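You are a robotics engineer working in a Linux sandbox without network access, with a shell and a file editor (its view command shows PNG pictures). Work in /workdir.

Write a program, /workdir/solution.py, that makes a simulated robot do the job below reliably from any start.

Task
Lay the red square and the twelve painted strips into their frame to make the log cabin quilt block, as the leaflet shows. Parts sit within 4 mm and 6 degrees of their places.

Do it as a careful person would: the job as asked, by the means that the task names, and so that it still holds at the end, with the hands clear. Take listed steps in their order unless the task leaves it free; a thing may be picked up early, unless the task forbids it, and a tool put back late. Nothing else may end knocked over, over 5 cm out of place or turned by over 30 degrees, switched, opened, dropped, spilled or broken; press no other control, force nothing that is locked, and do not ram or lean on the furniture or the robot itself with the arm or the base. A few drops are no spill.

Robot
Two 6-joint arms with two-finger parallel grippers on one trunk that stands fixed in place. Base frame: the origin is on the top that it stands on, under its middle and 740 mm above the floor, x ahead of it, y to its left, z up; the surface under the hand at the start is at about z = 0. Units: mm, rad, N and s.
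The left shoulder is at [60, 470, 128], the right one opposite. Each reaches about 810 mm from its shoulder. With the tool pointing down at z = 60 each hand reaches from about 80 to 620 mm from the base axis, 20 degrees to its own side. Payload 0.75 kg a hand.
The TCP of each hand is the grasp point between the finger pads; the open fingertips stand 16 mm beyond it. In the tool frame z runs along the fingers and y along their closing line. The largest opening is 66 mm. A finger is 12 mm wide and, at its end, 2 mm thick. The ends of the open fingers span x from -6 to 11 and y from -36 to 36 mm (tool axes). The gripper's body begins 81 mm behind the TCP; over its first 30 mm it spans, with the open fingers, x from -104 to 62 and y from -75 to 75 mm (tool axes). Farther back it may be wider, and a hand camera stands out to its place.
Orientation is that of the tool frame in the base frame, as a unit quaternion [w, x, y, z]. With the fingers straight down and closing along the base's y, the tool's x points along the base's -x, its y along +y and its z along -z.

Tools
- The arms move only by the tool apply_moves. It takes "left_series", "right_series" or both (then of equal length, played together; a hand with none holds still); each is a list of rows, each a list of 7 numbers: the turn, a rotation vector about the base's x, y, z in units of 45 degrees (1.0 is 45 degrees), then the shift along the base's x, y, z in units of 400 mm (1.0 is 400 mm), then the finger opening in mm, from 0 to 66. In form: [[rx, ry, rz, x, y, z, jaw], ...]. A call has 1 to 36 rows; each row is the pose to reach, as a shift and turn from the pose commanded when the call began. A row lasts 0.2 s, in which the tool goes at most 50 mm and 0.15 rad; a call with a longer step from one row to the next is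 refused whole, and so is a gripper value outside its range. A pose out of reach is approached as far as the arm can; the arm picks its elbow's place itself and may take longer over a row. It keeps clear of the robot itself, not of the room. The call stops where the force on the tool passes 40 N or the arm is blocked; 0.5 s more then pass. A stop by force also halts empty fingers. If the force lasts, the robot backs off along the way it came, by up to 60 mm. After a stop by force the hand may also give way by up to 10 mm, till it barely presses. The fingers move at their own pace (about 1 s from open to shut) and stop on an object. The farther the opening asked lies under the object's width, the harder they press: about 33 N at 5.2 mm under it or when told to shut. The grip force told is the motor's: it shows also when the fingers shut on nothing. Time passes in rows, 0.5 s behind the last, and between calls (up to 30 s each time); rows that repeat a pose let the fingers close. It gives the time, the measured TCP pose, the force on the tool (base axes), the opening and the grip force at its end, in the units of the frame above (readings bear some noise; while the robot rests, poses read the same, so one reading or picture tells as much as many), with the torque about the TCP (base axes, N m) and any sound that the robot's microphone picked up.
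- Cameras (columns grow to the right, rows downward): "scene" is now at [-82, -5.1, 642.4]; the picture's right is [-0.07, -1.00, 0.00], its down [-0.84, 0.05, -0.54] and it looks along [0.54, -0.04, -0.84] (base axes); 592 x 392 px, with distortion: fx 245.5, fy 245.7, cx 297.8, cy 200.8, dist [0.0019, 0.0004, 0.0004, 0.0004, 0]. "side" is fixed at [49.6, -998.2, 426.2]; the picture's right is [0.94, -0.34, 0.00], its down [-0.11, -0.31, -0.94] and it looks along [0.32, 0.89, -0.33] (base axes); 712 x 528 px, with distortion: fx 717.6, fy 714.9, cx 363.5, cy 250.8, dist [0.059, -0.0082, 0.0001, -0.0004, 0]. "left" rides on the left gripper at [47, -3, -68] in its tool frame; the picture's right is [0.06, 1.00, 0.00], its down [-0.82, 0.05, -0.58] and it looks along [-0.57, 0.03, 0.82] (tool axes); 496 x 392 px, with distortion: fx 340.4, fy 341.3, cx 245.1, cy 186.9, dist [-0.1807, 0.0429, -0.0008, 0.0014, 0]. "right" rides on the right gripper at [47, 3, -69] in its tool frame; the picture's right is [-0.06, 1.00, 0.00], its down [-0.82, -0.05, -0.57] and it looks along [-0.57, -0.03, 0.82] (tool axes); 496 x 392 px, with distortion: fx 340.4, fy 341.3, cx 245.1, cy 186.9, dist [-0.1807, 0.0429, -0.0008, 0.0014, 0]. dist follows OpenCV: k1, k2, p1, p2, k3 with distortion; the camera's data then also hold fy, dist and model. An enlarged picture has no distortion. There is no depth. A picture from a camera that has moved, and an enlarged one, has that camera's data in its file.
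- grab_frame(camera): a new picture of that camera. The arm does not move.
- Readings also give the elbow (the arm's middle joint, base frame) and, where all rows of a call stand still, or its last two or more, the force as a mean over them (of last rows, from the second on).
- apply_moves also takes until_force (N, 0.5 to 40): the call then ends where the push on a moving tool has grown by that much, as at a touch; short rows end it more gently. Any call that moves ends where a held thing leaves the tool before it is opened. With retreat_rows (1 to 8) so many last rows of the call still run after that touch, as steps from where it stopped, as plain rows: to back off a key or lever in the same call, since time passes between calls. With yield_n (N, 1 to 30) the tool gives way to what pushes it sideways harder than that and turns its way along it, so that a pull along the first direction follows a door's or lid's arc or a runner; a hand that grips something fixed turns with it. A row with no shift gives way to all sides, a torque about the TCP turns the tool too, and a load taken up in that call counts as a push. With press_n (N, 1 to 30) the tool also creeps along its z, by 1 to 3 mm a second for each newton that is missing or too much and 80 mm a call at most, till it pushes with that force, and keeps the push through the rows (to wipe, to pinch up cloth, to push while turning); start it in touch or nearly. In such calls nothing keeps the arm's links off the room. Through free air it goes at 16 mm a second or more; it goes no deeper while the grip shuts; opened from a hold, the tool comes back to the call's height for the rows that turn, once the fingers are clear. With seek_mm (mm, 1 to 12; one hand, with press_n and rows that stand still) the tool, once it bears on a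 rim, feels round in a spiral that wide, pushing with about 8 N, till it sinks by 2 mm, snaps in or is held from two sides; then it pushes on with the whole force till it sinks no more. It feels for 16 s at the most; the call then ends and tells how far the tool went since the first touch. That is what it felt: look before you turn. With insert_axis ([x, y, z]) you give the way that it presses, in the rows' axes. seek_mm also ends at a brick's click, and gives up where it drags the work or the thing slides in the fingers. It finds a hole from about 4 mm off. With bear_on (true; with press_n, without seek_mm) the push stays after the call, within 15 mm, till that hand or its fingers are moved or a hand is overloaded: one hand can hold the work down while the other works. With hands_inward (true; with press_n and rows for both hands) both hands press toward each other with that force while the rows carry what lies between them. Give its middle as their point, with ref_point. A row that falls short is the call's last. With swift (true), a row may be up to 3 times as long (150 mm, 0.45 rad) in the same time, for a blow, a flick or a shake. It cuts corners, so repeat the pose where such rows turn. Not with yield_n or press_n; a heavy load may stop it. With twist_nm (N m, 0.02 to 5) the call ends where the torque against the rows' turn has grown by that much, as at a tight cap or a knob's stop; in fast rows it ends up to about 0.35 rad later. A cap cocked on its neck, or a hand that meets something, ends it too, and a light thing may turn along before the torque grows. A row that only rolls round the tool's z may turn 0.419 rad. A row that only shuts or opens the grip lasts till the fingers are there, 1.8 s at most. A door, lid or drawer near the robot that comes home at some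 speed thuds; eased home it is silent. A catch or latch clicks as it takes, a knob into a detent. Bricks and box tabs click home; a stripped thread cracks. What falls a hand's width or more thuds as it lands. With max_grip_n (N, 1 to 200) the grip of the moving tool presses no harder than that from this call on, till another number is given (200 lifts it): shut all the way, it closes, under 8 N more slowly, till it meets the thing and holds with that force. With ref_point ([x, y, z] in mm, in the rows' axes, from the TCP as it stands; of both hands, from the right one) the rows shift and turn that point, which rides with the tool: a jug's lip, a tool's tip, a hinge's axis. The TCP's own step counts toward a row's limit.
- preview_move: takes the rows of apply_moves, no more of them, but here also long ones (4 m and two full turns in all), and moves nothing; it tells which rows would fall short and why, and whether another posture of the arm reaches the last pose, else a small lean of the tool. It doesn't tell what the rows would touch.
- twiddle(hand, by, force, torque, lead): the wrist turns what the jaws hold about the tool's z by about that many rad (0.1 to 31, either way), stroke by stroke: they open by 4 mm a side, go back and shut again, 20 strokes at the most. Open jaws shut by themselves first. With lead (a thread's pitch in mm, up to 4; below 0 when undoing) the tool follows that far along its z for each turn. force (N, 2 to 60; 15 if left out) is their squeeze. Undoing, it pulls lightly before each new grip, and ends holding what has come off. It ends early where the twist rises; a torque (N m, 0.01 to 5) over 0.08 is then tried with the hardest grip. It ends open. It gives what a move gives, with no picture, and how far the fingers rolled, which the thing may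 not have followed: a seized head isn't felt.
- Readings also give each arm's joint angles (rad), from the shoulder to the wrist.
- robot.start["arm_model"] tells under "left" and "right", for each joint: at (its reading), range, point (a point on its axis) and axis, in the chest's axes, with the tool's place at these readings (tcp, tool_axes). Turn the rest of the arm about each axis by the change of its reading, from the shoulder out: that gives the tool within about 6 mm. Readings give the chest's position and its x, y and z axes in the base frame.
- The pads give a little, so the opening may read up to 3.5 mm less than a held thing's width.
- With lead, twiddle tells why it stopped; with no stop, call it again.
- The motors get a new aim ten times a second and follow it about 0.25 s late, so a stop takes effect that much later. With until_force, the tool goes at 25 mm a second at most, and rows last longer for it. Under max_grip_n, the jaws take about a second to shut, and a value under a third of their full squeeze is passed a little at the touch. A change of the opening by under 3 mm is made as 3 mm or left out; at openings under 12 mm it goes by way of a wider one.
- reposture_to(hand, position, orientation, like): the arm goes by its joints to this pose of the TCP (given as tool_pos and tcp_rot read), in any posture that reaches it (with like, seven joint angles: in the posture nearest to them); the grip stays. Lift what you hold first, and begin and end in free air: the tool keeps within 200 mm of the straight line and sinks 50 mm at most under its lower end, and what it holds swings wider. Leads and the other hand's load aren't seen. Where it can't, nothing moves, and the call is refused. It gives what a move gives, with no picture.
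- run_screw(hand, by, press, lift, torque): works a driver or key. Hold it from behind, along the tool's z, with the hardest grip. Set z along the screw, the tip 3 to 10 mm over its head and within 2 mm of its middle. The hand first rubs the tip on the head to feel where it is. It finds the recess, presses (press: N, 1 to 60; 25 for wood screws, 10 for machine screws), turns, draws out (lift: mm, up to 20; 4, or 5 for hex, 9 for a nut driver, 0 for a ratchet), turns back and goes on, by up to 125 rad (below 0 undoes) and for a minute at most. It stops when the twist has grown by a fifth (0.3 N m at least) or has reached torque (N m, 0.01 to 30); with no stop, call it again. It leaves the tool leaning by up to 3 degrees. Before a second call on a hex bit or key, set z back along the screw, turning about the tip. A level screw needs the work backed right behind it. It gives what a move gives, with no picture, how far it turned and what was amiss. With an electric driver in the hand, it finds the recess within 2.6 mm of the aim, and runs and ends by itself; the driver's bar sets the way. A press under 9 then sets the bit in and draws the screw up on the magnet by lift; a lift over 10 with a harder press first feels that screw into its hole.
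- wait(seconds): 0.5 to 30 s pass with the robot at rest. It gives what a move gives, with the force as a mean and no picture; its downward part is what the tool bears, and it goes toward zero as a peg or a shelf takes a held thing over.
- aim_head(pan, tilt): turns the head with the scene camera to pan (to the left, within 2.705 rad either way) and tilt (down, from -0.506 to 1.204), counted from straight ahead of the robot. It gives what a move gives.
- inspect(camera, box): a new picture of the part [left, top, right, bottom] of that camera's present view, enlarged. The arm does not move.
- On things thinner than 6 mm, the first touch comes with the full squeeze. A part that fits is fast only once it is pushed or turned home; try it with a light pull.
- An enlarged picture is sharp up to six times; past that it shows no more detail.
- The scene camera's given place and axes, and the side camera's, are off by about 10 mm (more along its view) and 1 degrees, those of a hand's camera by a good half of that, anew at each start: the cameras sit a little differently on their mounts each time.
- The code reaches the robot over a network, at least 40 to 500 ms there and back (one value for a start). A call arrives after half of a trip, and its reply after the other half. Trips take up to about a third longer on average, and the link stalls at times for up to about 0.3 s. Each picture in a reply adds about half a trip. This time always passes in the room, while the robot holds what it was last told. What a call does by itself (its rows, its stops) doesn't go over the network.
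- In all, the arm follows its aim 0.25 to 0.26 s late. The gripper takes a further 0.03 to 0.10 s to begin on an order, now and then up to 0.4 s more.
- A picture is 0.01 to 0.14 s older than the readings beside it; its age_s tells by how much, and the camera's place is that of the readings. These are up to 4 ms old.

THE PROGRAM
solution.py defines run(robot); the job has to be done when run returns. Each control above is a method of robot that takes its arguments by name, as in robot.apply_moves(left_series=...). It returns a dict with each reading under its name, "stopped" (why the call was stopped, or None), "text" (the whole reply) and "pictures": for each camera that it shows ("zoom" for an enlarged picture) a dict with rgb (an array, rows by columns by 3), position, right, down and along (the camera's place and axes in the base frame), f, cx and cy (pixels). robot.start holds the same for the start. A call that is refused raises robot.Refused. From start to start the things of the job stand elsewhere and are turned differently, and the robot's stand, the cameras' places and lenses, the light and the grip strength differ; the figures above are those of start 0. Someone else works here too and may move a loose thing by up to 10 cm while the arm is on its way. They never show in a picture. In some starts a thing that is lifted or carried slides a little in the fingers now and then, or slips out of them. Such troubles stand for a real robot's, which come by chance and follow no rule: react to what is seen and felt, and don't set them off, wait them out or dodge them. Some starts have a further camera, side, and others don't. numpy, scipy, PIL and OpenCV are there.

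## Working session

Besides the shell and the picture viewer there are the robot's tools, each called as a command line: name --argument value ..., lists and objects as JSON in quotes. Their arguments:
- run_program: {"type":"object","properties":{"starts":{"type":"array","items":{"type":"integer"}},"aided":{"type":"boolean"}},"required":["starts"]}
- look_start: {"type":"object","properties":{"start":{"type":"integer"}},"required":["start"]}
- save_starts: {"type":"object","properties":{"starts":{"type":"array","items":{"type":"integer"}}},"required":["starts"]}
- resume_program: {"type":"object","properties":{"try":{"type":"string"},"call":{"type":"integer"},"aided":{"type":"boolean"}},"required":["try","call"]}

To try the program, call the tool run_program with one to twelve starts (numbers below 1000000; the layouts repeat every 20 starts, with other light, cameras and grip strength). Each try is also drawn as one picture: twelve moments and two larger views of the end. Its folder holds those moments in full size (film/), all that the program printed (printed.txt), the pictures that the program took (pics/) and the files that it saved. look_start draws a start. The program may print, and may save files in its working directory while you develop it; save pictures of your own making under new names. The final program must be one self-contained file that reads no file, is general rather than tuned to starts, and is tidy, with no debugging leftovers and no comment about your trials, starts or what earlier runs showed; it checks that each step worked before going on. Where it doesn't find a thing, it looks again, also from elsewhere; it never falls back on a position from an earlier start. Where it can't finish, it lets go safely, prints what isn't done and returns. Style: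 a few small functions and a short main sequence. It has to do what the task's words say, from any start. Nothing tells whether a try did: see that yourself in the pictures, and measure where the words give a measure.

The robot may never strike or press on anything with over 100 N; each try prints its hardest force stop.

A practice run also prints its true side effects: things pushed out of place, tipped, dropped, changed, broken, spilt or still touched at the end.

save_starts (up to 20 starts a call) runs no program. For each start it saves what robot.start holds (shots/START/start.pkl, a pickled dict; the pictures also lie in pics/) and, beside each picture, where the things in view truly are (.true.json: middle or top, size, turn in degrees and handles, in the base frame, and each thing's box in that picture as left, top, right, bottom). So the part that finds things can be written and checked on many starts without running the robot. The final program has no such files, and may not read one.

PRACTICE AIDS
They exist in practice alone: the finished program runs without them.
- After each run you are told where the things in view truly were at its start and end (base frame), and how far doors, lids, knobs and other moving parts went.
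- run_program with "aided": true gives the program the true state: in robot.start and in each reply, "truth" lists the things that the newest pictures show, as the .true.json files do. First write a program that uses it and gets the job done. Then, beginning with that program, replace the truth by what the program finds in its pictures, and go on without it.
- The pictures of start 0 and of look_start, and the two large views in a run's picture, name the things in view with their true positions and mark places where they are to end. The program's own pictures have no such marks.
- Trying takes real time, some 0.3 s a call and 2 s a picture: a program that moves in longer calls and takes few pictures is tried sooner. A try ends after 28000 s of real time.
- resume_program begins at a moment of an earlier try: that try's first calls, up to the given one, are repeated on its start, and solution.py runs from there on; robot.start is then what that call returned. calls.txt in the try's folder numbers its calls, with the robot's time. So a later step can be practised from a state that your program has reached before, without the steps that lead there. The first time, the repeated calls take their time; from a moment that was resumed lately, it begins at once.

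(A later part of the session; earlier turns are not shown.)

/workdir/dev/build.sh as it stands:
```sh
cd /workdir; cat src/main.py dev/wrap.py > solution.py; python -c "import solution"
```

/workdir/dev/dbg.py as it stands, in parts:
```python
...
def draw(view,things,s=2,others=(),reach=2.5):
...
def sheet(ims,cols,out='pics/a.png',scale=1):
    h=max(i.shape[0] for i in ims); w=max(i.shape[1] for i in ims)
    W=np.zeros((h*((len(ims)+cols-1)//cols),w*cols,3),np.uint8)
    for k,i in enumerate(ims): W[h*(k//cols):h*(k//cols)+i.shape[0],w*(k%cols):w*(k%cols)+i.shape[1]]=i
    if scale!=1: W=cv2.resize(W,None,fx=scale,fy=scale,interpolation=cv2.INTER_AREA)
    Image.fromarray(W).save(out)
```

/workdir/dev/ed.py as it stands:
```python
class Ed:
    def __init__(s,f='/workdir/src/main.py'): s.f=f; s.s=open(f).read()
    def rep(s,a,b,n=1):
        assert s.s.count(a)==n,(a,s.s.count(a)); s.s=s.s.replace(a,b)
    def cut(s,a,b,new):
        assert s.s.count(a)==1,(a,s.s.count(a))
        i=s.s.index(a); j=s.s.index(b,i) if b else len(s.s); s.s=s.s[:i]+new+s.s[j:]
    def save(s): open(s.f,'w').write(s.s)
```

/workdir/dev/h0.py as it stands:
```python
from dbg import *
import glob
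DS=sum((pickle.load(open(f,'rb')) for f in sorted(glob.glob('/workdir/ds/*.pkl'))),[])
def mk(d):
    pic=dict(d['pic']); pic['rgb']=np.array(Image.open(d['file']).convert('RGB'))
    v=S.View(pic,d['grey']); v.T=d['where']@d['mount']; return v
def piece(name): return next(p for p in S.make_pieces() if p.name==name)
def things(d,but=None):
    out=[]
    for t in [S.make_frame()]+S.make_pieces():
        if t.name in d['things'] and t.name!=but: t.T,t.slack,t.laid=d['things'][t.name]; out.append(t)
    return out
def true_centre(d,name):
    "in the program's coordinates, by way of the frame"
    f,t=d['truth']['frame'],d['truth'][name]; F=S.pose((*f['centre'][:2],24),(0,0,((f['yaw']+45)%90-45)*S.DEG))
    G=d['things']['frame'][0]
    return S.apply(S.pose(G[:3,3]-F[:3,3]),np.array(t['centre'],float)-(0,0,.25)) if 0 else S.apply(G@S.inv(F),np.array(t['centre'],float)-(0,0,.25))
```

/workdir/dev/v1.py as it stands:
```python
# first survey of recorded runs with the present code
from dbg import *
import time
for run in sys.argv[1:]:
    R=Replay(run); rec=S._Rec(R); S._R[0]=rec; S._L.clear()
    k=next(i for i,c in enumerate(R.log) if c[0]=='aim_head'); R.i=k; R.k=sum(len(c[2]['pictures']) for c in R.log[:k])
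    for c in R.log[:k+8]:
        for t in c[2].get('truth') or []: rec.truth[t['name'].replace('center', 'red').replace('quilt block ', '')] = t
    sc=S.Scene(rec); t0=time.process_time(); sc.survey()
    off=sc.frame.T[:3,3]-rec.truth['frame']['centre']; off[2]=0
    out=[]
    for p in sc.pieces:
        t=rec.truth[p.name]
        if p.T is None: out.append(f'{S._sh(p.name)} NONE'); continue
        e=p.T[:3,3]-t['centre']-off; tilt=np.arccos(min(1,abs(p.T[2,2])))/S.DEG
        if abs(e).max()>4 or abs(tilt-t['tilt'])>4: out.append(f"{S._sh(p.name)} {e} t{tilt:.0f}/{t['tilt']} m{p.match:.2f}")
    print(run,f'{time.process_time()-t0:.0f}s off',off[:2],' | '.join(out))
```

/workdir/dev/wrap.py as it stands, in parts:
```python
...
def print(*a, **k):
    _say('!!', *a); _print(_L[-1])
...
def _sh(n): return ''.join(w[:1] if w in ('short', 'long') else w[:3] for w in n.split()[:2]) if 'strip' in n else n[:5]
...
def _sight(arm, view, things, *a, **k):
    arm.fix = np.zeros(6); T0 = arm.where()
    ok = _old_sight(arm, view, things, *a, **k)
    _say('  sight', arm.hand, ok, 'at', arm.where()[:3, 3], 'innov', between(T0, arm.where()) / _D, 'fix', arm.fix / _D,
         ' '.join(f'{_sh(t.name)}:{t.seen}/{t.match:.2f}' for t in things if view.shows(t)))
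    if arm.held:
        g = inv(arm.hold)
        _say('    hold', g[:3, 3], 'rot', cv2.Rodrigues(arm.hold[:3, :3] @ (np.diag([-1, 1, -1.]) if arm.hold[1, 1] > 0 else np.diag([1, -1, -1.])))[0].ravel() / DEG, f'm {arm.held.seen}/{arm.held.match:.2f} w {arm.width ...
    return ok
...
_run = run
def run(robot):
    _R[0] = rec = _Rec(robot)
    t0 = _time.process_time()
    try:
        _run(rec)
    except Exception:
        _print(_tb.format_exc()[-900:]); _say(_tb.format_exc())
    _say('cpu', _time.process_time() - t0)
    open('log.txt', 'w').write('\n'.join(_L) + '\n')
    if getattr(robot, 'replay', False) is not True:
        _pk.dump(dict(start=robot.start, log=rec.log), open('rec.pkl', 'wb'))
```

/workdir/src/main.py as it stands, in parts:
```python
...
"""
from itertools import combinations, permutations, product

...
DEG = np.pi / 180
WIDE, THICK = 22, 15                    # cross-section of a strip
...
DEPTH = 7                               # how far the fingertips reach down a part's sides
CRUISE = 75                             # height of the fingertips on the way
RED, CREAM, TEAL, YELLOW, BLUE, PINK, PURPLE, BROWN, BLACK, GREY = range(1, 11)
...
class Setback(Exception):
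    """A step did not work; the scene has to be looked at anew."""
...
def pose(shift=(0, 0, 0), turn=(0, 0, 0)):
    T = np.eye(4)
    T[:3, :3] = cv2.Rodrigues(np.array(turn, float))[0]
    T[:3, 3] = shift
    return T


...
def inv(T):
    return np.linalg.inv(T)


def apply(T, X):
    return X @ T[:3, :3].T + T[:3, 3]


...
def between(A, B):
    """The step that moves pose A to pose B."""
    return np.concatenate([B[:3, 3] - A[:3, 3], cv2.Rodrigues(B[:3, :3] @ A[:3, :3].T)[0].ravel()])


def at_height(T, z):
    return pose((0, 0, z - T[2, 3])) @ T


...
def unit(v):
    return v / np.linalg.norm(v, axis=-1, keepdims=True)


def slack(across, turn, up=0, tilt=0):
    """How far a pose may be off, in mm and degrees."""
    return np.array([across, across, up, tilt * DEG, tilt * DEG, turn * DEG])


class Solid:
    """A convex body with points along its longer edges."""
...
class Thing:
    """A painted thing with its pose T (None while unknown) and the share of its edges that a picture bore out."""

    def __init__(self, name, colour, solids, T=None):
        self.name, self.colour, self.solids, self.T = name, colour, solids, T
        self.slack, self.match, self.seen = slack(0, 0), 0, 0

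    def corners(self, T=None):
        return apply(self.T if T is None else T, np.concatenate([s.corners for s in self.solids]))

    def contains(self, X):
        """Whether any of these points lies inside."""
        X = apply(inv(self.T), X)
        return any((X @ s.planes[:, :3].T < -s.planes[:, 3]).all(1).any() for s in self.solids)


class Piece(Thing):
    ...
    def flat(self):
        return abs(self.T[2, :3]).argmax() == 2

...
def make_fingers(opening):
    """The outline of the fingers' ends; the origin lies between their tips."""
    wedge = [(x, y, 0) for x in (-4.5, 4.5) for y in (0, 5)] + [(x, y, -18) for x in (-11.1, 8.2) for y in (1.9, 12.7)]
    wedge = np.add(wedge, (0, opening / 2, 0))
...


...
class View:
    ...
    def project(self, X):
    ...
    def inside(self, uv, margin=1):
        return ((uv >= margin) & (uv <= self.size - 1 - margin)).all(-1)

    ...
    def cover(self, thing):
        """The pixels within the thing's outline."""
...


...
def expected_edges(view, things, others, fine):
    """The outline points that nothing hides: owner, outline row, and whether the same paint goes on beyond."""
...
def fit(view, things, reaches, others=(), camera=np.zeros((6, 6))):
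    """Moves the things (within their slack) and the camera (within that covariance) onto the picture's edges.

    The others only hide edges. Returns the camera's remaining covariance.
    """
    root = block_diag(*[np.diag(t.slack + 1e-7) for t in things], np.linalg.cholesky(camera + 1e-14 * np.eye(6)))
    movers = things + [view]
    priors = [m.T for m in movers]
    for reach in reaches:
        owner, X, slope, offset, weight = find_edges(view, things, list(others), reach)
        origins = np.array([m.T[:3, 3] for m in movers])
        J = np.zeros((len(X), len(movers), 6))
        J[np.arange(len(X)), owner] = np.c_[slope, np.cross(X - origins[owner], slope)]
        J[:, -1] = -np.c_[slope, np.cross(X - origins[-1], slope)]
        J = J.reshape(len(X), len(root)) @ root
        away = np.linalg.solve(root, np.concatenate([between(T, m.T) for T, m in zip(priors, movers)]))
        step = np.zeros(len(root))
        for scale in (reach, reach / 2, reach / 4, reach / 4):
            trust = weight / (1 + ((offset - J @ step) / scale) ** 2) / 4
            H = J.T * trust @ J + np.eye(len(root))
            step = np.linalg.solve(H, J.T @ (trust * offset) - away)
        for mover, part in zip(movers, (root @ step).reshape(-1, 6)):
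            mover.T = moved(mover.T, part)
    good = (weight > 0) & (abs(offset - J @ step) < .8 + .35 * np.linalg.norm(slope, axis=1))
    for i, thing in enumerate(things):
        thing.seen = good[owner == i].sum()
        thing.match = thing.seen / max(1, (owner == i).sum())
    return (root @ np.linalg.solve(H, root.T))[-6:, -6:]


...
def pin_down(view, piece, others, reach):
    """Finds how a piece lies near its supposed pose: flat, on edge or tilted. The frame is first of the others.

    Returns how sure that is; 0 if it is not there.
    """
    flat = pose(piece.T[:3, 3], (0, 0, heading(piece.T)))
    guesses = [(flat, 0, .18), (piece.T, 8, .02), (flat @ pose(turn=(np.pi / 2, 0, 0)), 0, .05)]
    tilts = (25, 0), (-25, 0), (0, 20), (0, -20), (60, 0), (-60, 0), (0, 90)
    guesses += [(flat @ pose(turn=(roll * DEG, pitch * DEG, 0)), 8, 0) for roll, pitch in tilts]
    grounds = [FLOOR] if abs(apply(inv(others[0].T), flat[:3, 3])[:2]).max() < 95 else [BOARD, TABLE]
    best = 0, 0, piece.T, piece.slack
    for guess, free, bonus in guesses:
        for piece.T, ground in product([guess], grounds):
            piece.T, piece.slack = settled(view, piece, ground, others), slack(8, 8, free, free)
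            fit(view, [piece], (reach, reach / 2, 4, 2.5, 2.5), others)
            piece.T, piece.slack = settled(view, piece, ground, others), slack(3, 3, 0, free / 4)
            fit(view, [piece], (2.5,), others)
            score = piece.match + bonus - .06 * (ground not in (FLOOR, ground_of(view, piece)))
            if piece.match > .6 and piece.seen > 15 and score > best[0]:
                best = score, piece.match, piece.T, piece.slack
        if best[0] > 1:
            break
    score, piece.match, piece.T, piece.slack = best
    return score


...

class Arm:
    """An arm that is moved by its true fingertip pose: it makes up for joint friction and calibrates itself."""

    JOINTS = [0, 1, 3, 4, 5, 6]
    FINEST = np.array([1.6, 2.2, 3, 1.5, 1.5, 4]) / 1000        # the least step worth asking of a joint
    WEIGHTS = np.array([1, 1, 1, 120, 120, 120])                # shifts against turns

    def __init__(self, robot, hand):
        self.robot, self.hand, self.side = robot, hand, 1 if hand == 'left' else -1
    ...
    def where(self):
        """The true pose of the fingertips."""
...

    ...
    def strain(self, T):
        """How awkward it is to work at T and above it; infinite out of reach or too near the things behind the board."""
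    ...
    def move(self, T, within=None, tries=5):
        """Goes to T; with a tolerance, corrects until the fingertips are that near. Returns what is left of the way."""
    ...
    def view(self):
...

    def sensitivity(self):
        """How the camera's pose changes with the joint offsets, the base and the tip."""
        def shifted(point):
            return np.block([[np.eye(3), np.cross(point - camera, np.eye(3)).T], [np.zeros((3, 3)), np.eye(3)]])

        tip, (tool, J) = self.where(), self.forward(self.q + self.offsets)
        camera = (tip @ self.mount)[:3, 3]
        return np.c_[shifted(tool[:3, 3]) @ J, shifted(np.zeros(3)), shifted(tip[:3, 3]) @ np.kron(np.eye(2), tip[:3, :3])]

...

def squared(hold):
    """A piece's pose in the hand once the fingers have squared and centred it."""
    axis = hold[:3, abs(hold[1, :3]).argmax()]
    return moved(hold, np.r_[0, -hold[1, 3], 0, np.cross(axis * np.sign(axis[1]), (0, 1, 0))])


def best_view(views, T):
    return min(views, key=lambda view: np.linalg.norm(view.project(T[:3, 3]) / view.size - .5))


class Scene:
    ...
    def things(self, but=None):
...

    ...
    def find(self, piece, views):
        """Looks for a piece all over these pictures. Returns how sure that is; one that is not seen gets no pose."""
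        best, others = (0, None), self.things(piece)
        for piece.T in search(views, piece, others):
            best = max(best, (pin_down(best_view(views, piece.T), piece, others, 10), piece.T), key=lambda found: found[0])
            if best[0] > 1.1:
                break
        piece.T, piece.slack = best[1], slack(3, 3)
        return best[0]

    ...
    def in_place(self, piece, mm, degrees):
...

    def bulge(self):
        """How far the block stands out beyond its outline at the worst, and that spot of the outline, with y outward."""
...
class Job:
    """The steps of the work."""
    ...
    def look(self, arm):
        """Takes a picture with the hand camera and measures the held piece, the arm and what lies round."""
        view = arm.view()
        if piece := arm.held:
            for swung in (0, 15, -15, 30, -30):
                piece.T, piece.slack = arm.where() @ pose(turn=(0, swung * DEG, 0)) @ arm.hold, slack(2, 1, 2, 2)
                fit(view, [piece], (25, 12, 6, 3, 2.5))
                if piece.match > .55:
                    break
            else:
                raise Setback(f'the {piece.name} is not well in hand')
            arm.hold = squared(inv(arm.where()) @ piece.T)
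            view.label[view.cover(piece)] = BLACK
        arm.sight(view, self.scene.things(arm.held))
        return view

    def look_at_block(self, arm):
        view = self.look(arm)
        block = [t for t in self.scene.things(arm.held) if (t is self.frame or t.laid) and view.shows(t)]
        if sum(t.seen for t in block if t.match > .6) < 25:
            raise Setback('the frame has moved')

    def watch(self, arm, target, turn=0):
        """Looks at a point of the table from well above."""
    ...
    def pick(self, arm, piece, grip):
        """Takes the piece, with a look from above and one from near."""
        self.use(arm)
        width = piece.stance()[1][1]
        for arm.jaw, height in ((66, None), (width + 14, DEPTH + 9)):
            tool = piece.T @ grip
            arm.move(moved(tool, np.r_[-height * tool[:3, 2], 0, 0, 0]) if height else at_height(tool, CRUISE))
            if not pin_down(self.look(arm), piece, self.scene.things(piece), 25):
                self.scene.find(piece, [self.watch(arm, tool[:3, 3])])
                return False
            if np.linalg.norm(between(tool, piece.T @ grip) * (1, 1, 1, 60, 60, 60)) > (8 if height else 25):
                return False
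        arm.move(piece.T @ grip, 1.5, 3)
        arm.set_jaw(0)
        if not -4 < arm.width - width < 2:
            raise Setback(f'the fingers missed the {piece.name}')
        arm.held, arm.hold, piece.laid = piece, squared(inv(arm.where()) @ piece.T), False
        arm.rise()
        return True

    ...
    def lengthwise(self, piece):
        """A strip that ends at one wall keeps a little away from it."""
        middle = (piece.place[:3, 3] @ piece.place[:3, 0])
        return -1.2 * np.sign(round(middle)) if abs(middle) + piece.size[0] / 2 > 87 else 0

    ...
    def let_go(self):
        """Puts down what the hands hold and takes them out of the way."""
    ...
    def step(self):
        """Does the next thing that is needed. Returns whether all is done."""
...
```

View /workdir/pics/a.png

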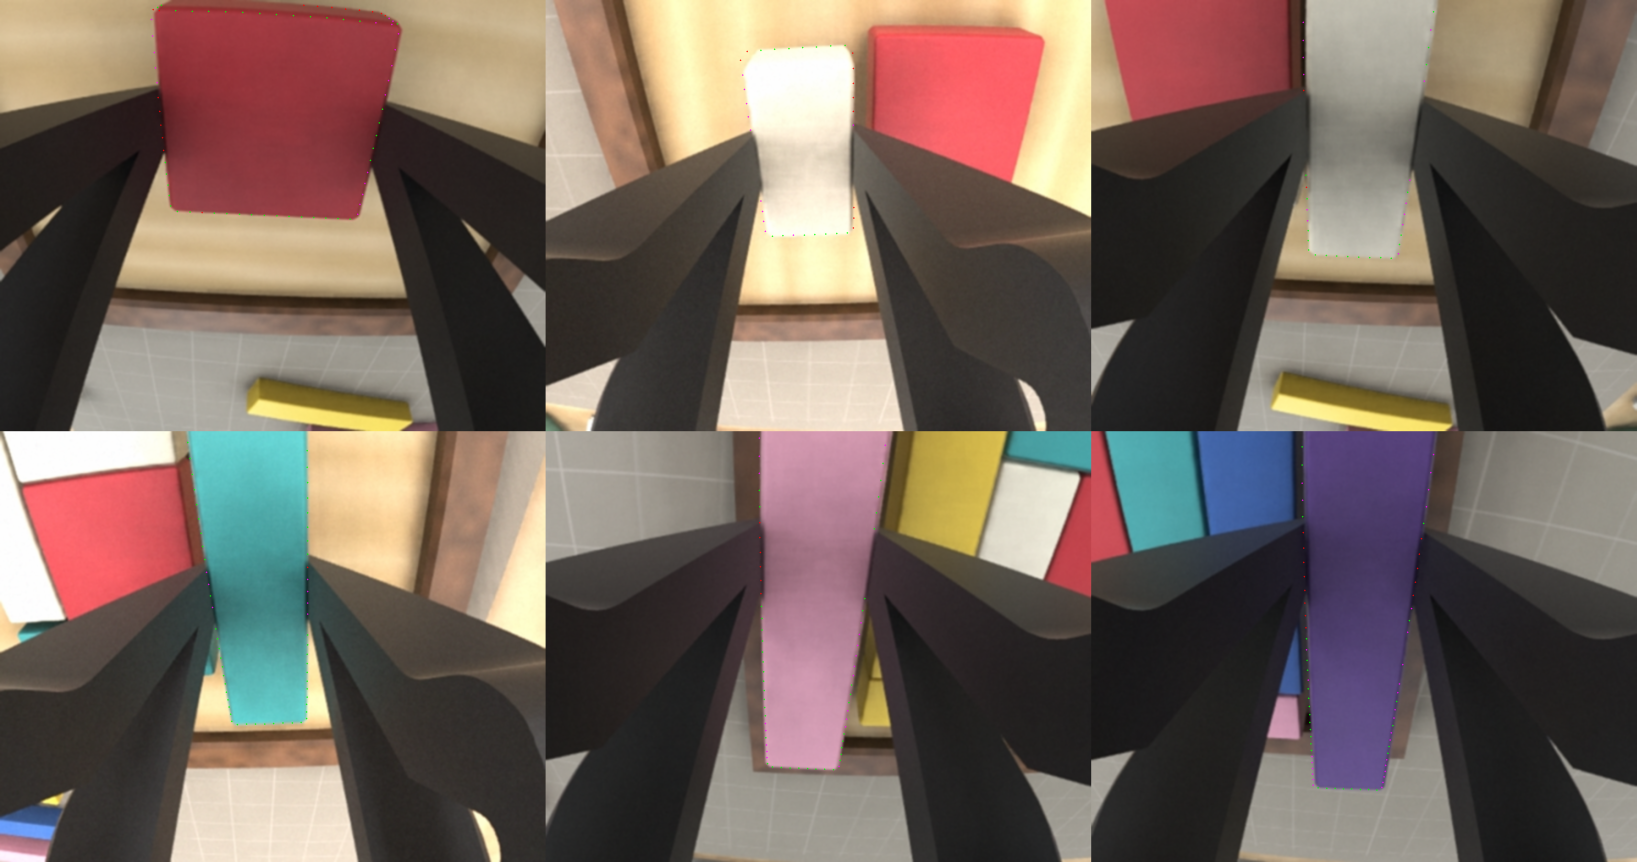

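```bash
cd /workdir/dev; cat > e2.py <<'EOF'
from ed import Ed
e=Ed()
e.rep('''WIDE, THICK = 22, 15                    # cross-section of a strip
''','''WIDE, THICK, ROUND = 22, 15, 1          # cross-section of a strip, and the radius of its edges
''')
e.rep('''        self.slack, self.match, self.seen = slack(0, 0), 0, 0
''','''        self.slack, self.match, self.seen, self.gripped = slack(0, 0), 0, 0, False
''')
e.rep("half = self.size / 2 - .3","half = self.size / 2 - .3 * ROUND")
e.cut('def make_fingers(opening):','# ---------------------------------------------------------------- pictures','''def make_fingers(opening, length=18, T=np.eye(4)):
    """The outline of the fingers over this length; the origin lies between their tips."""
    tip = np.array(list(product((-4.5, 4.5), (0, 5), [0])))
    taper = np.array(list(product((-.367, .206), (.106, .428), [-1])))
    wedge = np.r_[tip, tip + length * taper] + (0, opening / 2, 0)
    return Thing('fingers', BLACK, [Solid(wedge * (1, side, 1), length / 25, 6) for side in (1, -1)], T)


''')
e.cut('    def cover(self, thing):','def first_hit','''    def hide(self, thing):
        """Marks what the thing covers as part of the robot."""
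        for solid in thing.solids:
            uv = self.project(apply(thing.T, solid.points))
            cv2.fillConvexPoly(self.label, cv2.convexHull(uv.round().astype(np.int32)), BLACK)


''')
e.rep("view.label[view.cover(piece)] = BLACK","view.hide(piece)")
e.rep('''        view.T = self.where() @ self.mount
        return view
''','''        view.T = self.where() @ self.mount
        view.hide(make_fingers(self.width, 65, self.where()))
        return view
''')
e.cut('''    """Points round a thing's top and on its silhouette''','def expected_edges','''    """Points round a thing's top and on its silhouette: place, direction, way outward, whether on the top, bulge.

    Sides that look very narrow do not count, nor do cream ones, which look like the board.
    """
    rows = []
    for solid in thing.solids:
        X, along = apply(thing.T, solid.points), solid.along @ thing.T[:3, :3].T
        normals = solid.planes[solid.faces, :3] @ thing.T[:3, :3].T
        sight = unit(X - view.T[:3, 3])
        facing = (normals * sight[:, None]).sum(2) < 0
        top, rim = facing & (normals[..., 2] > .72) & (thing.colour < BROWN), facing.sum(1) == 1
        own = np.where(top.any(1), top.argmax(1), facing.argmax(1))
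        face, other = normals[np.arange(len(X)), own], normals[np.arange(len(X)), 1 - own]
        pixels = THICK * abs((face * sight).sum(1)) * view.f[0] / np.linalg.norm(X - view.T[:3, 3], axis=1)
        clear = rim & (thing.colour != CREAM) & ((pixels > 5) | (thing.colour >= BROWN))
        keep = (top.any(1) & (rim | (not thing.gripped)) | clear) & view.inside(view.project(X), 4)
        leaving = other - face * (other * face).sum(1, keepdims=True)
        out = unit(np.cross(along, sight))
        out *= np.sign((out * leaving).sum(1, keepdims=True))
        rounding = ROUND * (1 - .7 * abs(normals @ out[..., None]).sum((1, 2))) * rim * (thing.colour < BROWN)
        rows.append(np.c_[X, along, out, top.any(1), rounding][keep])
    return np.concatenate(rows)


''')
e.rep('''    owner, rows, crease = expected_edges(view, things, others, reach <= 4)
    X = rows[:, :3]
''','''    owner, rows, crease = expected_edges(view, things, others, reach <= 4)
    X = rows[:, :3] + rows[:, 6:9] * rows[:, 10:]
''')
e.save()
EOF
python e2.py; sh build.sh
cat > h5.py <<'EOF'
# vision-only hold against truth
from h0 import *
import collections
def mk2(d):
    v=mk(d); v.hide(S.make_fingers(d['width'],65,d['where'])); return v
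if __name__=='__main__':
  ds=[d for d in DS if d['held'] and d['where'][2,3]<62 and d['truth'][d['held']]['tilt']<4]; vs=[mk2(d) for d in ds]
  for S.ROUND in map(float,sys.argv[1:]):
    by=collections.defaultdict(list)
    for d,v in zip(ds,vs):
        p=piece(d['held']); p.gripped=True; c=true_centre(d,d['held']); p.T=d['where']@d['pickhold']
        p.slack=S.slack(8,1,8,1.5); S.fit(v,[p],(25,12,6,3,2.5)); T=p.T
        ax=T[:3,0]*np.sign(T[:3,0]@d['where'][:3,0]); R=np.array([ax,np.cross((0,0,1),ax),(0,0,1)])
        by[d['held']].append(np.r_[R@(T[:3,3]-c),np.arccos(min(1,abs(T[2,2])))/S.DEG-d['truth'][d['held']]['tilt'],p.match*10])
    print('ROUND',S.ROUND)
    for k,v in by.items(): v=np.array(v); print(' ',S._sh(k),np.median(v,0),v.std(0),v[:,4].min().round(1))
EOF
python h5.py 0.5 1
```

```text
ROUND 0.5
  red s [-0.1 -0.2 -1.7 -0.2  9.2] [0.4 0.3 0.3 0.6 1.4] 5.9
  scre [-1.7  0.4 -3.4  0.4  8.2] [0.7 0.2 0.7 0.5 0.7] 7.9
  lcre [-1.8 -0.1 -2.3  0.2  9.2] [0.9 0.4 0.5 0.3 0.5] 8.2
  stea [-0.5  0.  -1.2 -0.3  9.7] [0.5 0.4 0.4 0.5 0.7] 8.1
  ltea [-0.6  0.1 -1.1 -0.6  9.8] [0.6 0.3 0.4 0.4 0.3] 9.1
  syel [-0.5 -0.2 -1.   0.3  9.8] [0.7 0.4 0.6 0.3 0.3] 8.9
  lyel [-0.9 -0.1 -1.   0.2  9.8] [0.5 0.4 0.4 0.5 0.2] 9.4
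  sblu [-0.7 -0.1 -1.  -0.5  9.8] [0.5 0.3 0.6 0.5 0.2] 9.2
  lblu [-1.2  0.  -1.1  0.1  9.8] [0.4 0.3 0.4 0.4 0.2] 9.3
  spin [-1.   0.1 -0.6  0.1  9.7] [0.9 0.3 0.7 0.8 0.9] 7.6
  lpin [-1.1 -0.2 -0.2 -0.5  9.9] [0.8 0.4 0.4 0.5 0.5] 8.0
  spur [-2.  -0.1 -0.4 -0.5  9.2] [1.9 0.4 1.4 0.8 0.5] 8.4
  lpur [-0.9 -0.1 -0.2 -0.3  9.8] [0.9 0.4 0.4 0.3 0.5] 8.6
ROUND 1.0
  red s [-0.  -0.2 -1.2 -0.2  9.4] [0.3 0.2 0.3 0.5 1.4] 6.1
  scre [-1.7  0.4 -3.1  0.4  8.6] [0.6 0.2 0.7 0.5 0.6] 8.1
  lcre [-1.7 -0.1 -1.9  0.2  9. ] [0.9 0.4 0.6 0.4 0.5] 8.3
  stea [-0.2  0.  -0.6 -0.2  9.7] [0.5 0.4 0.4 0.5 0.5] 8.3
  ltea [-0.4  0.1 -0.6 -0.6  9.9] [0.6 0.3 0.4 0.4 0.2] 9.2
  syel [-0.2 -0.2 -0.5  0.3  9.8] [0.7 0.4 0.6 0.3 0.4] 8.9
  lyel [-0.7 -0.1 -0.5  0.1  9.8] [0.5 0.4 0.4 0.6 0.2] 9.3
  sblu [-0.5 -0.1 -0.5 -0.5  9.8] [0.5 0.3 0.6 0.5 0.2] 9.2
  lblu [-0.9  0.  -0.6  0.1  9.8] [0.5 0.3 0.4 0.4 0.2] 9.3
  spin [-0.7  0.2 -0.2  0.2  9.8] [0.9 0.3 0.8 0.8 0.9] 7.4
  lpin [-0.8 -0.2  0.3 -0.5  9.9] [0.8 0.4 0.4 0.5 0.5] 7.9
  spur [-1.7 -0.1  0.  -0.5  9.1] [1.9 0.4 1.4 0.8 0.5] 8.1
  lpur [-0.5 -0.1  0.3 -0.3  9.8] [0.9 0.4 0.4 0.3 0.5] 8.3
```

```bash
cd /workdir/dev; sed -i 's/\* rim \* (thing.colour < BROWN)$/* (rim \& (thing.colour not in (CREAM, BROWN, BLACK)))/' ../src/main.py; grep -n "rounding =" ../src/main.py; sh build.sh; python h5.py 1.5 2
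```

```text
289:        rounding = ROUND * (1 - .7 * abs(normals @ out[..., None]).sum((1, 2))) * (rim & (thing.colour not in (CREAM, BROWN, BLACK)))
ROUND 1.5
  red s [ 0.1 -0.2 -0.7 -0.2  9.2] [0.3 0.2 0.2 0.4 1.4] 5.9
  scre [ 0.3  0.4 -0.3  0.4  8.5] [0.6 0.2 0.9 0.5 0.7] 7.8
  lcre [0.6 0.  0.4 0.2 9.3] [0.8 0.4 0.7 0.4 0.4] 8.7
  stea [ 0.1  0.  -0.1 -0.   9.6] [0.5 0.4 0.4 0.5 0.4] 8.6
  ltea [-0.2  0.1 -0.2 -0.6  9.9] [0.6 0.3 0.4 0.4 0.2] 9.2
  syel [ 0.1 -0.2 -0.1  0.3  9.8] [0.6 0.4 0.6 0.3 0.4] 8.8
  lyel [-0.4 -0.1 -0.1  0.1  9.8] [0.4 0.4 0.4 0.6 0.2] 9.3
  sblu [-0.4 -0.1 -0.1 -0.5  9.8] [0.5 0.3 0.6 0.5 0.2] 9.2
  lblu [-0.6  0.  -0.2  0.1  9.8] [0.5 0.3 0.4 0.4 0.1] 9.5
  spin [-0.5  0.2  0.3  0.2  9.7] [0.9 0.3 0.8 0.8 0.8] 7.7
  lpin [-0.5 -0.2  0.7 -0.5  9.9] [0.8 0.4 0.4 0.5 0.5] 7.9
  spur [-1.5 -0.1  0.4 -0.5  9.2] [1.9 0.4 1.3 0.8 0.5] 8.0
  lpur [-0.1 -0.1  0.7 -0.3  9.8] [0.9 0.4 0.4 0.3 0.5] 8.3
ROUND 2.0
  red s [ 0.1 -0.2 -0.2 -0.2  9.4] [0.3 0.3 0.2 0.4 1.5] 5.9
  scre [1.  0.4 0.7 0.4 8.4] [0.7 0.3 0.9 0.5 0.4] 7.7
  lcre [1.6 0.1 1.6 0.2 9.2] [0.8 0.4 0.7 0.4 0.4] 8.4
  stea [0.3 0.  0.3 0.  9.6] [0.6 0.4 0.4 0.5 0.5] 8.2
  ltea [-0.   0.1  0.3 -0.6  9.8] [0.6 0.3 0.4 0.4 0.2] 9.2
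  syel [ 0.3 -0.2  0.3  0.3  9.5] [0.6 0.4 0.6 0.3 0.3] 8.6
  lyel [-0.2 -0.1  0.4  0.2  9.8] [0.4 0.4 0.4 0.6 0.3] 9.2
  sblu [-0.2 -0.1  0.4 -0.5  9.8] [0.5 0.3 0.6 0.5 0.2] 9.2
  lblu [-0.4  0.   0.3  0.1  9.8] [0.5 0.3 0.4 0.4 0.1] 9.5
  spin [-0.2  0.2  0.7  0.2  9.7] [1.  0.3 0.8 0.8 0.9] 7.5
  lpin [-0.1 -0.2  1.1 -0.5  9.9] [0.8 0.4 0.4 0.5 0.6] 7.7
  spur [-1.5 -0.1  0.8 -0.6  9.1] [1.8 0.4 1.3 0.8 0.6] 7.8
  lpur [ 0.3 -0.1  1.2 -0.3  9.7] [0.8 0.4 0.4 0.3 0.5] 8.0
```

```bash
cd /workdir/dev; sed -i 's/^WIDE, THICK, ROUND = 22, 15, 1  /WIDE, THICK, ROUND = 22, 15, 1.5/' ../src/main.py; sh build.sh; cat > h6.py <<'EOF'
from h5 import *
ds=[d for d in DS if d['held']]; vs=[mk2(d) for d in ds]
for sl in [(8,1,8,2),(8,1,8,5),(4,1,4,3)]:
    E=[]; last=None; print(sl)
    for d,v in zip(ds,vs):
        key=(d['run'],d['pickn'])
        if key!=last: hold=d['pickhold']
        last=key
        p=piece(d['held']); p.gripped=True; c=true_centre(d,d['held']); p.T=d['where']@hold
        p.slack=S.slack(*sl); S.fit(v,[p],(25,12,6,3,2.5)); T=p.T; hold=S.squared(S.inv(d['where'])@T); T=d['where']@hold
        ax=T[:3,0]*np.sign(T[:3,0]@d['where'][:3,0]); R=np.array([ax,np.cross((0,0,1),ax),(0,0,1)])
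        e=np.r_[R@(T[:3,3]-c),np.arccos(min(1,abs(T[2,2])))/S.DEG-d['truth'][d['held']]['tilt'],p.match*10]; E.append(e)
        if sl[3]==5 and (abs(e[:4]).max()>2.8 or e[4]<6.5): print('  ',d['run'][-3:],d['n'],S._sh(p.name),e,'z',d['where'][2,3].round(),'tt',d['truth'][p.name]['tilt'])
    E=np.array(E); print(len(E),np.median(E,0),E.std(0).round(2),np.percentile(abs(E),95,axis=0))
EOF
python h6.py
```

```text
(8, 1, 8, 2)
363 [-0.4 -0.  -0.   0.1  9.7] [1.2 0.5 0.8 0.7 0.7] [ 2.4  0.7  1.6  1.2 10. ]
(8, 1, 8, 5)
   t15 329 lpin [-4.9  0.6  0.4  0.1  9.6] z 78.0 tt 1
   t15 364 spur [-5.2  0.9  0.  -0.5  9.9] z 49.0 tt 2
   t15 366 spur [-5.1  0.3  0.4 -0.6  9.8] z 47.0 tt 2
   201 588 spin [-3.   0.7 -2.4 -0.5  9.1] z 73.0 tt 1
   201 660 spur [-5.4 -0.3  0.2  0.5  9.8] z 42.0 tt 1
   202 61 scre [-0.1 -0.1  1.   4.1  9.6] z 52.0 tt 0
   202 63 scre [-0.1  0.2 -0.2  3.5  8.8] z 42.0 tt 0
   202 366 spur [-3.1 -0.7 -0.7  0.6  9.6] z 74.0 tt 0
   202 368 spur [-3.7 -0.6  0.7  1.3  8.1] z 47.0 tt 0
   202 371 spur [-7.8 -1.   0.2  2.3  9.1] z 41.0 tt 0
   205 73 scre [-0.4  0.6  0.2  4.4  9.6] z 51.0 tt 2
   205 77 scre [-0.7  0.1 -0.   3.9  9.6] z 41.0 tt 4
   206 382 lpin [-4.6  0.5  0.6 -3.3  8.8] z 74.0 tt 9
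   206 461 spur [-5.9  0.3 -1.   1.8  8.5] z 50.0 tt 1
   206 463 spur [-5.9  0.3 -1.1  1.1  9.3] z 41.0 tt 1
   207 59 scre [0.3 0.3 0.9 3.6 9.3] z 49.0 tt 2
   207 61 scre [0.  0.  0.8 3.  8.5] z 41.0 tt 3
   207 294 spin [-3.9 -0.4 -0.2  1.4  9.7] z 75.0 tt 0
   208 239 lyel [-3.  -0.3 -0.8  2.5 10. ] z 42.0 tt 0
   208 486 spur [-2.9  0.1  0.3 -0.8  8.5] z 43.0 tt 1
   211 327 spin [-3.6  0.8 -1.1  0.2  9.4] z 74.0 tt 0
   211 392 spur [-1.2  2.9 -2.8  0.2  8.6] z 54.0 tt 1
   211 394 spur [-4.   2.5 -3.1  0.4  8.6] z 45.0 tt 1
   217 61 red s [-0.3 -0.4 -0.8 -0.6  6.2] z 50.0 tt 1
   217 111 lcre [-2.5 -0.1  0.5  3.1  9.5] z 40.0 tt 0
363 [-0.5 -0.  -0.   0.2  9.7] [1.2 0.5 0.7 0.9 0.6] [ 2.7  0.7  1.4  2.2 10. ]
(4, 1, 4, 3)
363 [-0.5 -0.   0.   0.2  9.7] [1.1 0.5 0.7 0.8 0.7] [ 2.5  0.7  1.4  1.5 10. ]
```

```bash
cd /workdir/dev; cat > h7.py <<'EOF'
from h5 import *
want=[a.split(':') for a in sys.argv[1:]]; ims=[]
for d in DS:
    if d['held'] and [d['run'][-3:],str(d['n'])] in want:
        v=mk2(d); p=piece(d['held']); p.gripped=True; p.T=d['where']@d['pickhold']; p.slack=S.slack(8,1,8,3); S.fit(v,[p],(25,12,6,3,2.5))
        ts=things(d,p.name); 
        im=draw(v,[p]+[t for t in ts if t.name=='frame' or t.laid]); ims.append(im); print(d['run'],d['n'],p.name,p.size,d['truth'][p.name]['size'])
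sheet(ims,3,out='../pics/a.png',scale=.6)
EOF
python h7.py t15:364 201:660 206:461 t15:329 211:327 202:371
```

```text
013_start15 329 long pink strip [154  22  15] [154.0, 22.0, 15.0]
013_start15 364 short purple strip [154  22  15] [154.0, 22.0, 15.0]
013_start201 660 short purple strip [154  22  15] [154.0, 22.0, 15.0]
013_start202 371 short purple strip [154  22  15] [154.0, 22.0, 15.0]
013_start206 461 short purple strip [154  22  15] [154.0, 22.0, 15.0]
013_start211 327 short pink strip [132  22  15] [132.0, 22.0, 15.0]
```

View /workdir/pics/a.png

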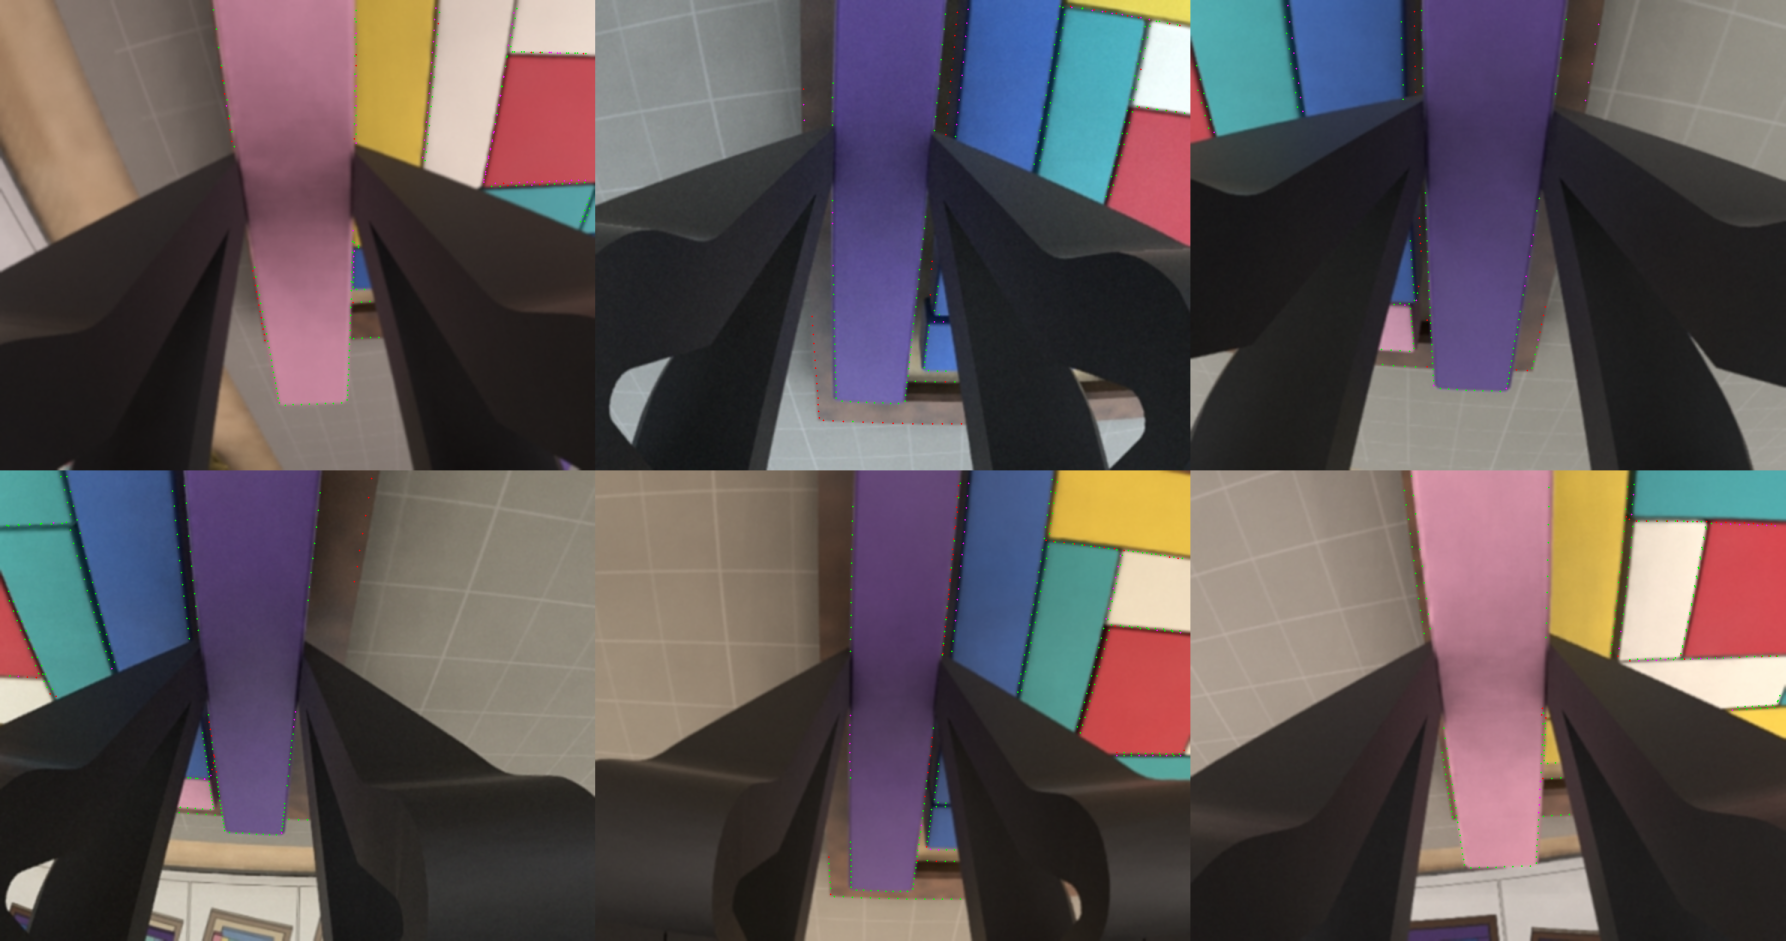

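```bash
cd /workdir; for r in runs/013_start*; do echo $r; grep BLOCK $r/log.txt | grep -o '\[[0-9]*\] BLOCK\|[sl]p[iu][nr]([^)]*)=[^ ]*' | tr '\n' ' ' | sed 's/\[/\n[/g' | grep 'spur' | sed 's/BLOCK//' | cut -c1-200; done
```

```text
runs/013_start15
[375]  spin(0.5,0.6,0d m97)=0,1 lpin(0.6,-0.7,-0d m100)=0,0 spur(-0.9,-0.2,0d m98)=-1,-1 
[398]  spin(-0.9,0.8,0d m100)=-1,1 lpin(0.6,0.0,0d m100)=0,0 spur(0.5,-0.4,0d m99)=0,-1 lpur(-0.2,-0.3,0d m97)=-1,-1 
runs/013_start201
[667]  spin(-1.5,0.9,0d m88)=0,1 lpin(0.6,-0.9,-0d m100)=0,-1 spur(-0.3,-0.4,-0d m97)=-1,-1 
[695]  spin(-0.9,0.6,0d m100)=-2,0 lpin(0.5,0.6,0d m99)=-1,0 spur(0.7,-0.2,-0d m98)=0,-1 lpur(-0.3,-0.3,0d m97)=-1,-1 
runs/013_start202
[380]  spin(-0.7,0.7,0d m87)=3,1 lpin(0.2,0.3,-0d m100)=1,0 spur(-5.4,0.2,-0d m100)=-5,0 
[391]  spin(2.7,0.7,-0d m95)=3,1 lpin(0.3,0.3,-0d m100)=1,0 spur(0.5,0.0,-0d m93)=1,0 
[401]  spin(-0.8,0.7,-0d m93)=0,1 lpin(0.4,0.3,0d m100)=1,0 spur(0.4,0.0,-0d m94)=1,0 
[423]  spin(-1.2,0.7,-0d m100)=0,1 lpin(0.4,0.5,0d m100)=1,0 spur(0.5,0.0,-0d m96)=1,0 lpur(0.4,0.0,0d m98)=0,0 
runs/013_start205
[447]  spin(1.6,0.7,0d m96)=1,0 lpin(0.5,-0.3,-0d m99)=0,0 spur(-3.0,-0.3,0d m99)=-3,0 
[459]  spin(1.6,0.7,0d m98)=1,0 lpin(0.5,-0.3,-0d m100)=0,0 spur(0.5,0.3,-0d m98)=1,0 
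[481]  spin(0.6,0.6,0d m99)=0,1 lpin(0.4,0.4,-0d m100)=1,0 spur(-0.4,0.5,0d m100)=1,0 lpur(0.4,-0.4,-0d m99)=1,0 
runs/013_start206
[473]  spin(-0.7,0.7,-0d m96)=0,1 lpin(0.6,0.4,0d m100)=1,0 spur(-1.3,0.5,0d m98)=-1,0 
[498]  spin(-0.5,0.2,-0d m100)=-1,0 lpin(0.6,0.6,0d m100)=1,1 spur(0.5,0.7,-0d m98)=1,0 lpur(0.6,-0.1,0d m97)=0,-1 
runs/013_start207
[347]  spin(1.4,0.5,-0d m96)=1,0 lpin(-0.6,-0.3,0d m98)=-1,-0 spur(-1.8,0.2,0d m96)=-1,-0 
[367]  spin(-0.5,0.2,-0d m100)=-1,0 lpin(-0.6,0.5,0d m100)=-1,1 spur(-0.4,0.7,-0d m98)=1,1 lpur(-0.2,-0.6,0d m93)=-0,-1 
runs/013_start208
[496]  spin(1.4,0.6,-0d m97)=1,-0 lpin(0.5,0.1,-0d m100)=0,-0 spur(-2.4,0.1,-0d m98)=-2,-0 
[509]  spin(1.4,0.7,-0d m97)=1,-0 lpin(0.6,0.1,-0d m100)=0,-0 spur(0.4,-0.2,0d m96)=1,-0 
[528]  spin(-0.2,0.6,-0d m100)=0,0 lpin(0.6,0.3,-0d m100)=0,-0 spur(0.6,-0.2,0d m97)=1,-0 lpur(0.6,0.1,-0d m98)=1,-0 
runs/013_start209
runs/013_start211
[404]  spin(-0.8,0.7,-0d m99)=-0,1 lpin(-1.3,0.2,0d m92)=-0,1 spur(-1.0,0.4,-0d m98)=-1,-0 
[415]  spin(0.1,0.7,-0d m97)=-0,1 lpin(-0.0,0.3,-0d m100)=-0,1 spur(-1.1,0.4,-0d m99)=-1,-0 
[434]  spin(0.9,0.7,-0d m100)=-0,1 lpin(0.1,0.3,-0d m99)=-0,1 spur(0.0,0.5,-0d m98)=1,1 lpur(-0.4,0.3,0d m99)=-0,-0 
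runs/013_start217
[350]  spin(0.7,0.6,0d m99)=1,1 lpin(0.3,-0.2,-1d m99)=1,0 spur(-0.3,-0.8,1d m98)=0,-1 
[370]  spin(-0.3,0.6,0d m100)=-1,0 lpin(0.6,0.4,-0d m99)=1,0 spur(0.8,-0.8,0d m99)=1,-1 lpur(-0.4,0.1,-0d m99)=0,0 
```

```bash
cd /workdir/dev; cat > e3.py <<'EOF'
from ed import Ed
e=Ed()
e.rep('''    """A painted thing with its pose T (None while unknown) and the share of its edges that a picture bore out."""

    def __init__(self, name, colour, solids, T=None):
        self.name, self.colour, self.solids, self.T = name, colour, solids, T
        self.slack, self.match, self.seen, self.gripped = slack(0, 0), 0, 0, False
''','''    """A painted thing with its pose T (None while unknown) and the share of its edges that a picture bore out."""

    def __init__(self, name, colour, solids, T=None, gripped=False):
        self.name, self.colour, self.solids, self.T, self.gripped = name, colour, solids, T, gripped
        self.slack, self.sought, self.seen, self.match = slack(0, 0), 0, 0, 0
''')
e.rep('''        thing.seen = good[owner == i].sum()
        thing.match = thing.seen / max(1, (owner == i).sum())
''','''        thing.sought, thing.seen = (owner == i).sum(), good[owner == i].sum()
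        thing.match = thing.seen / max(1, thing.sought)
''')
e.rep('''    best = 0, 0, piece.T, piece.slack
''','''    vague = np.clip(np.linalg.norm(flat[:3, 3] - view.T[:3, 3]) / 600, .5, 1)
    best = 0, 0, piece.T, piece.slack
''')
e.rep("score = piece.match + bonus - .06","score = piece.match + vague * bonus - .06")
e.rep('''        if best[0] > 1:
            break
    score,''','''        if best[0] > .99:
            break
    score,''')
e.rep("            if best[0] > 1.1:\n","            if best[0] > 1.08:\n")
e.rep('''    def sensitivity(self):''','''    def overhead(self, piece, tool):
        """A pose above the tool's, as far back as it takes for the hand camera to see the piece's near end."""
        T, back = at_height(tool, CRUISE), pose(15 * unit(tool[:3, 0] * (1, 1, 0)))
        while True:
            _, down, ahead = apply(inv(T @ self.mount), piece.corners()).T
            if (down / ahead).min() > -.45 or self.strain(back @ T) == np.inf:
                return T
            T = back @ T

    def measure_hold(self, view):
        """Finds how the held piece sits in the fingers, and hides it in the picture."""
        piece = Thing(self.held.name, self.held.colour, self.held.solids, gripped=True)
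        for swung in (0, 15, -15, 30, -30):
            piece.T, piece.slack = self.where() @ pose(turn=(0, swung * DEG, 0)) @ self.hold, slack(.6, 1, 3, 3)
            fit(view, [piece], (25, 12, 6, 3, 2.5))
            if piece.match > .55:
                view.hide(piece)
                self.hold = squared(inv(self.where()) @ piece.T)
                return
        raise Setback(f'the {piece.name} is not well in hand')

    def sensitivity(self):''')
e.cut('''        if piece := arm.held:''','''        arm.sight(view, self.scene.things(arm.held))''','''        if arm.held:
            arm.measure_hold(view)
''')
e.rep("if sum(t.seen for t in block if t.match > .6) < 25:","if sum(t.seen for t in block) < .35 * sum(t.sought for t in block):")
e.cut('''        for arm.jaw, height in ((66, None)''','''        arm.move(piece.T @ grip, 1.5, 3)''','''        for arm.jaw, near in ((66, False), (width + 14, True)):
            tool = piece.T @ grip
            arm.move(tool @ pose((0, 0, -DEPTH - 9)) if near else arm.overhead(piece, tool))
            view = self.look(arm)
            if not (near and piece.match > .8 or pin_down(view, piece, self.scene.things(piece), 25)):
                self.scene.find(piece, [self.watch(arm, tool[:3, 3])])
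                return False
            if np.linalg.norm(between(tool, piece.T @ grip) * (1, 1, 1, 60, 60, 60)) > (8 if near else 25):
                return False
            piece.slack = piece.slack / 4
''')
e.rep("return -1.2 * np.sign(round(middle))","return -.7 * np.sign(round(middle))")
e.cut("def run(robot):",None,'''def run(robot):
    job = Job(robot)
    for _ in range(80):
        try:
            if job.step():
                break
        except (Setback, robot.Refused) as setback:
            print(setback)
            job.lost = True
    for _ in range(3):
        with suppress(Setback, robot.Refused):
            job.let_go()
    undone = [piece.name for piece in job.scene.pieces if not job.scene.in_place(piece, 4, 6)]
    print('Not in place: ' + ', '.join(undone) if undone else 'The block is laid.')
''')
e.rep("from itertools import","from contextlib import suppress\nfrom itertools import")
# squared() is used by the arm: move it to the geometry
i=e.s.index('def squared(hold):'); j=e.s.index('def best_view'); sq=e.s[i:j]; e.s=e.s[:i]+e.s[j:]
e.rep('class Arm:',sq+'class Arm:')
e.save()
w=Ed('/workdir/dev/wrap.py')
w.rep(", f'm {arm.held.seen}/{arm.held.match:.2f} w {arm.width}')",", f'w {arm.width}')")
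w.save()
EOF
python e3.py; sh build.sh; python v1.py 013_start15 013_start206 & python v1.py 013_start207 013_start211; wait; cat replay.py | head -40
```

```text
013_start207 14s off [ 8.1 10. ] red s [-5.2 -5.1 -0.6] t0/0 m0.97 | lcre [-7.5 -5.  -0.6] t0/0 m1.00 | stea [ 7.9 -2.6 -0.6] t0/0 m0.99 | ltea [ 9.1  0.7 -0.6] t0/0 m0.97 | lyel [ 4.   0.4 -0.6] t0/0 m0.99 | sblu [-5.9  0.4 -0.6] t0/0 m1.00 | lblu [ 6.3  0.4 -0.6] t0/0 m1.00 | spin [-7.7 -0.6 -0.6] t0/0 m0.99 | lpin [ 5.2  0.7 -0.6] t0/0 m1.00 | spur [-10.   -0.6  -0.6] t0/0 m0.99 | lpur [ 8.2  0.7 -0.6] t0/0 m1.00
013_start211 21s off [4.1 3.5] 
013_start15 18s off [-11.3  15.4] red s [-5.4 -2.   1.4] t0/32 m0.88 | ltea [ 5.2 -0.7 -3.7] t13/17 m0.00
013_start206 23s off [-8.5 -4. ] red s [-4.  -1.3 -0.6] t0/0 m0.99 | ltea [ 5.1 -0.6 -0.6] t0/0 m0.98 | lpin [8.6 8.4 0.4] t0/10 m0.68 | spur [-4.5 -9.4  0.4] t0/10 m0.00
"""replay a recorded run offline: python dev/replay.py RUN [ncalls]"""
import sys, pickle, glob, json, numpy as np
from PIL import Image
class Done(BaseException): pass
class Replay:
    replay=True
    class Refused(Exception): pass
    def __init__(s, run, stop=10**9, strict=False):
        d=pickle.load(open(f'/workdir/runs/{run}/rec.pkl','rb'))
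        s.start,s.log,s.i,s.stop,s.strict=d['start'],d['log'],0,stop,strict
        s.files=sorted([f for f in glob.glob(f'/workdir/runs/{run}/pics/*.png') if not f.split('/')[-1].startswith('000_')], key=lambda f:int(f.split('/')[-1].split('_')[0]))
        s.k=0
    def __getattr__(s,name):
        def call(**kw):
            if s.i>=min(len(s.log),s.stop): raise Done()
            n,k,r=s.log[s.i]; s.i+=1
            if n!=name: print('DIVERGED at',s.i,n,name); raise Done()
            r=dict(r); r['pictures']={c:dict(p) for c,p in r['pictures'].items()}
            for c,p in r['pictures'].items():
                s.last=s.files[s.k]; p['rgb']=np.array(Image.open(s.files[s.k]).convert('RGB')); s.k+=1
            return r
        return call
def picfile(run,call):
    r=Replay(run); k=sum(len(x[2]['pictures']) for x in r.log[:call-1]); return r.files[k]
if __name__=='__main__':
    sys.path.insert(0,'/workdir'); import solution
    try: solution.run(Replay(sys.argv[1], int(sys.argv[2]) if len(sys.argv)>2 else 10**9))
    except Done: pass
```

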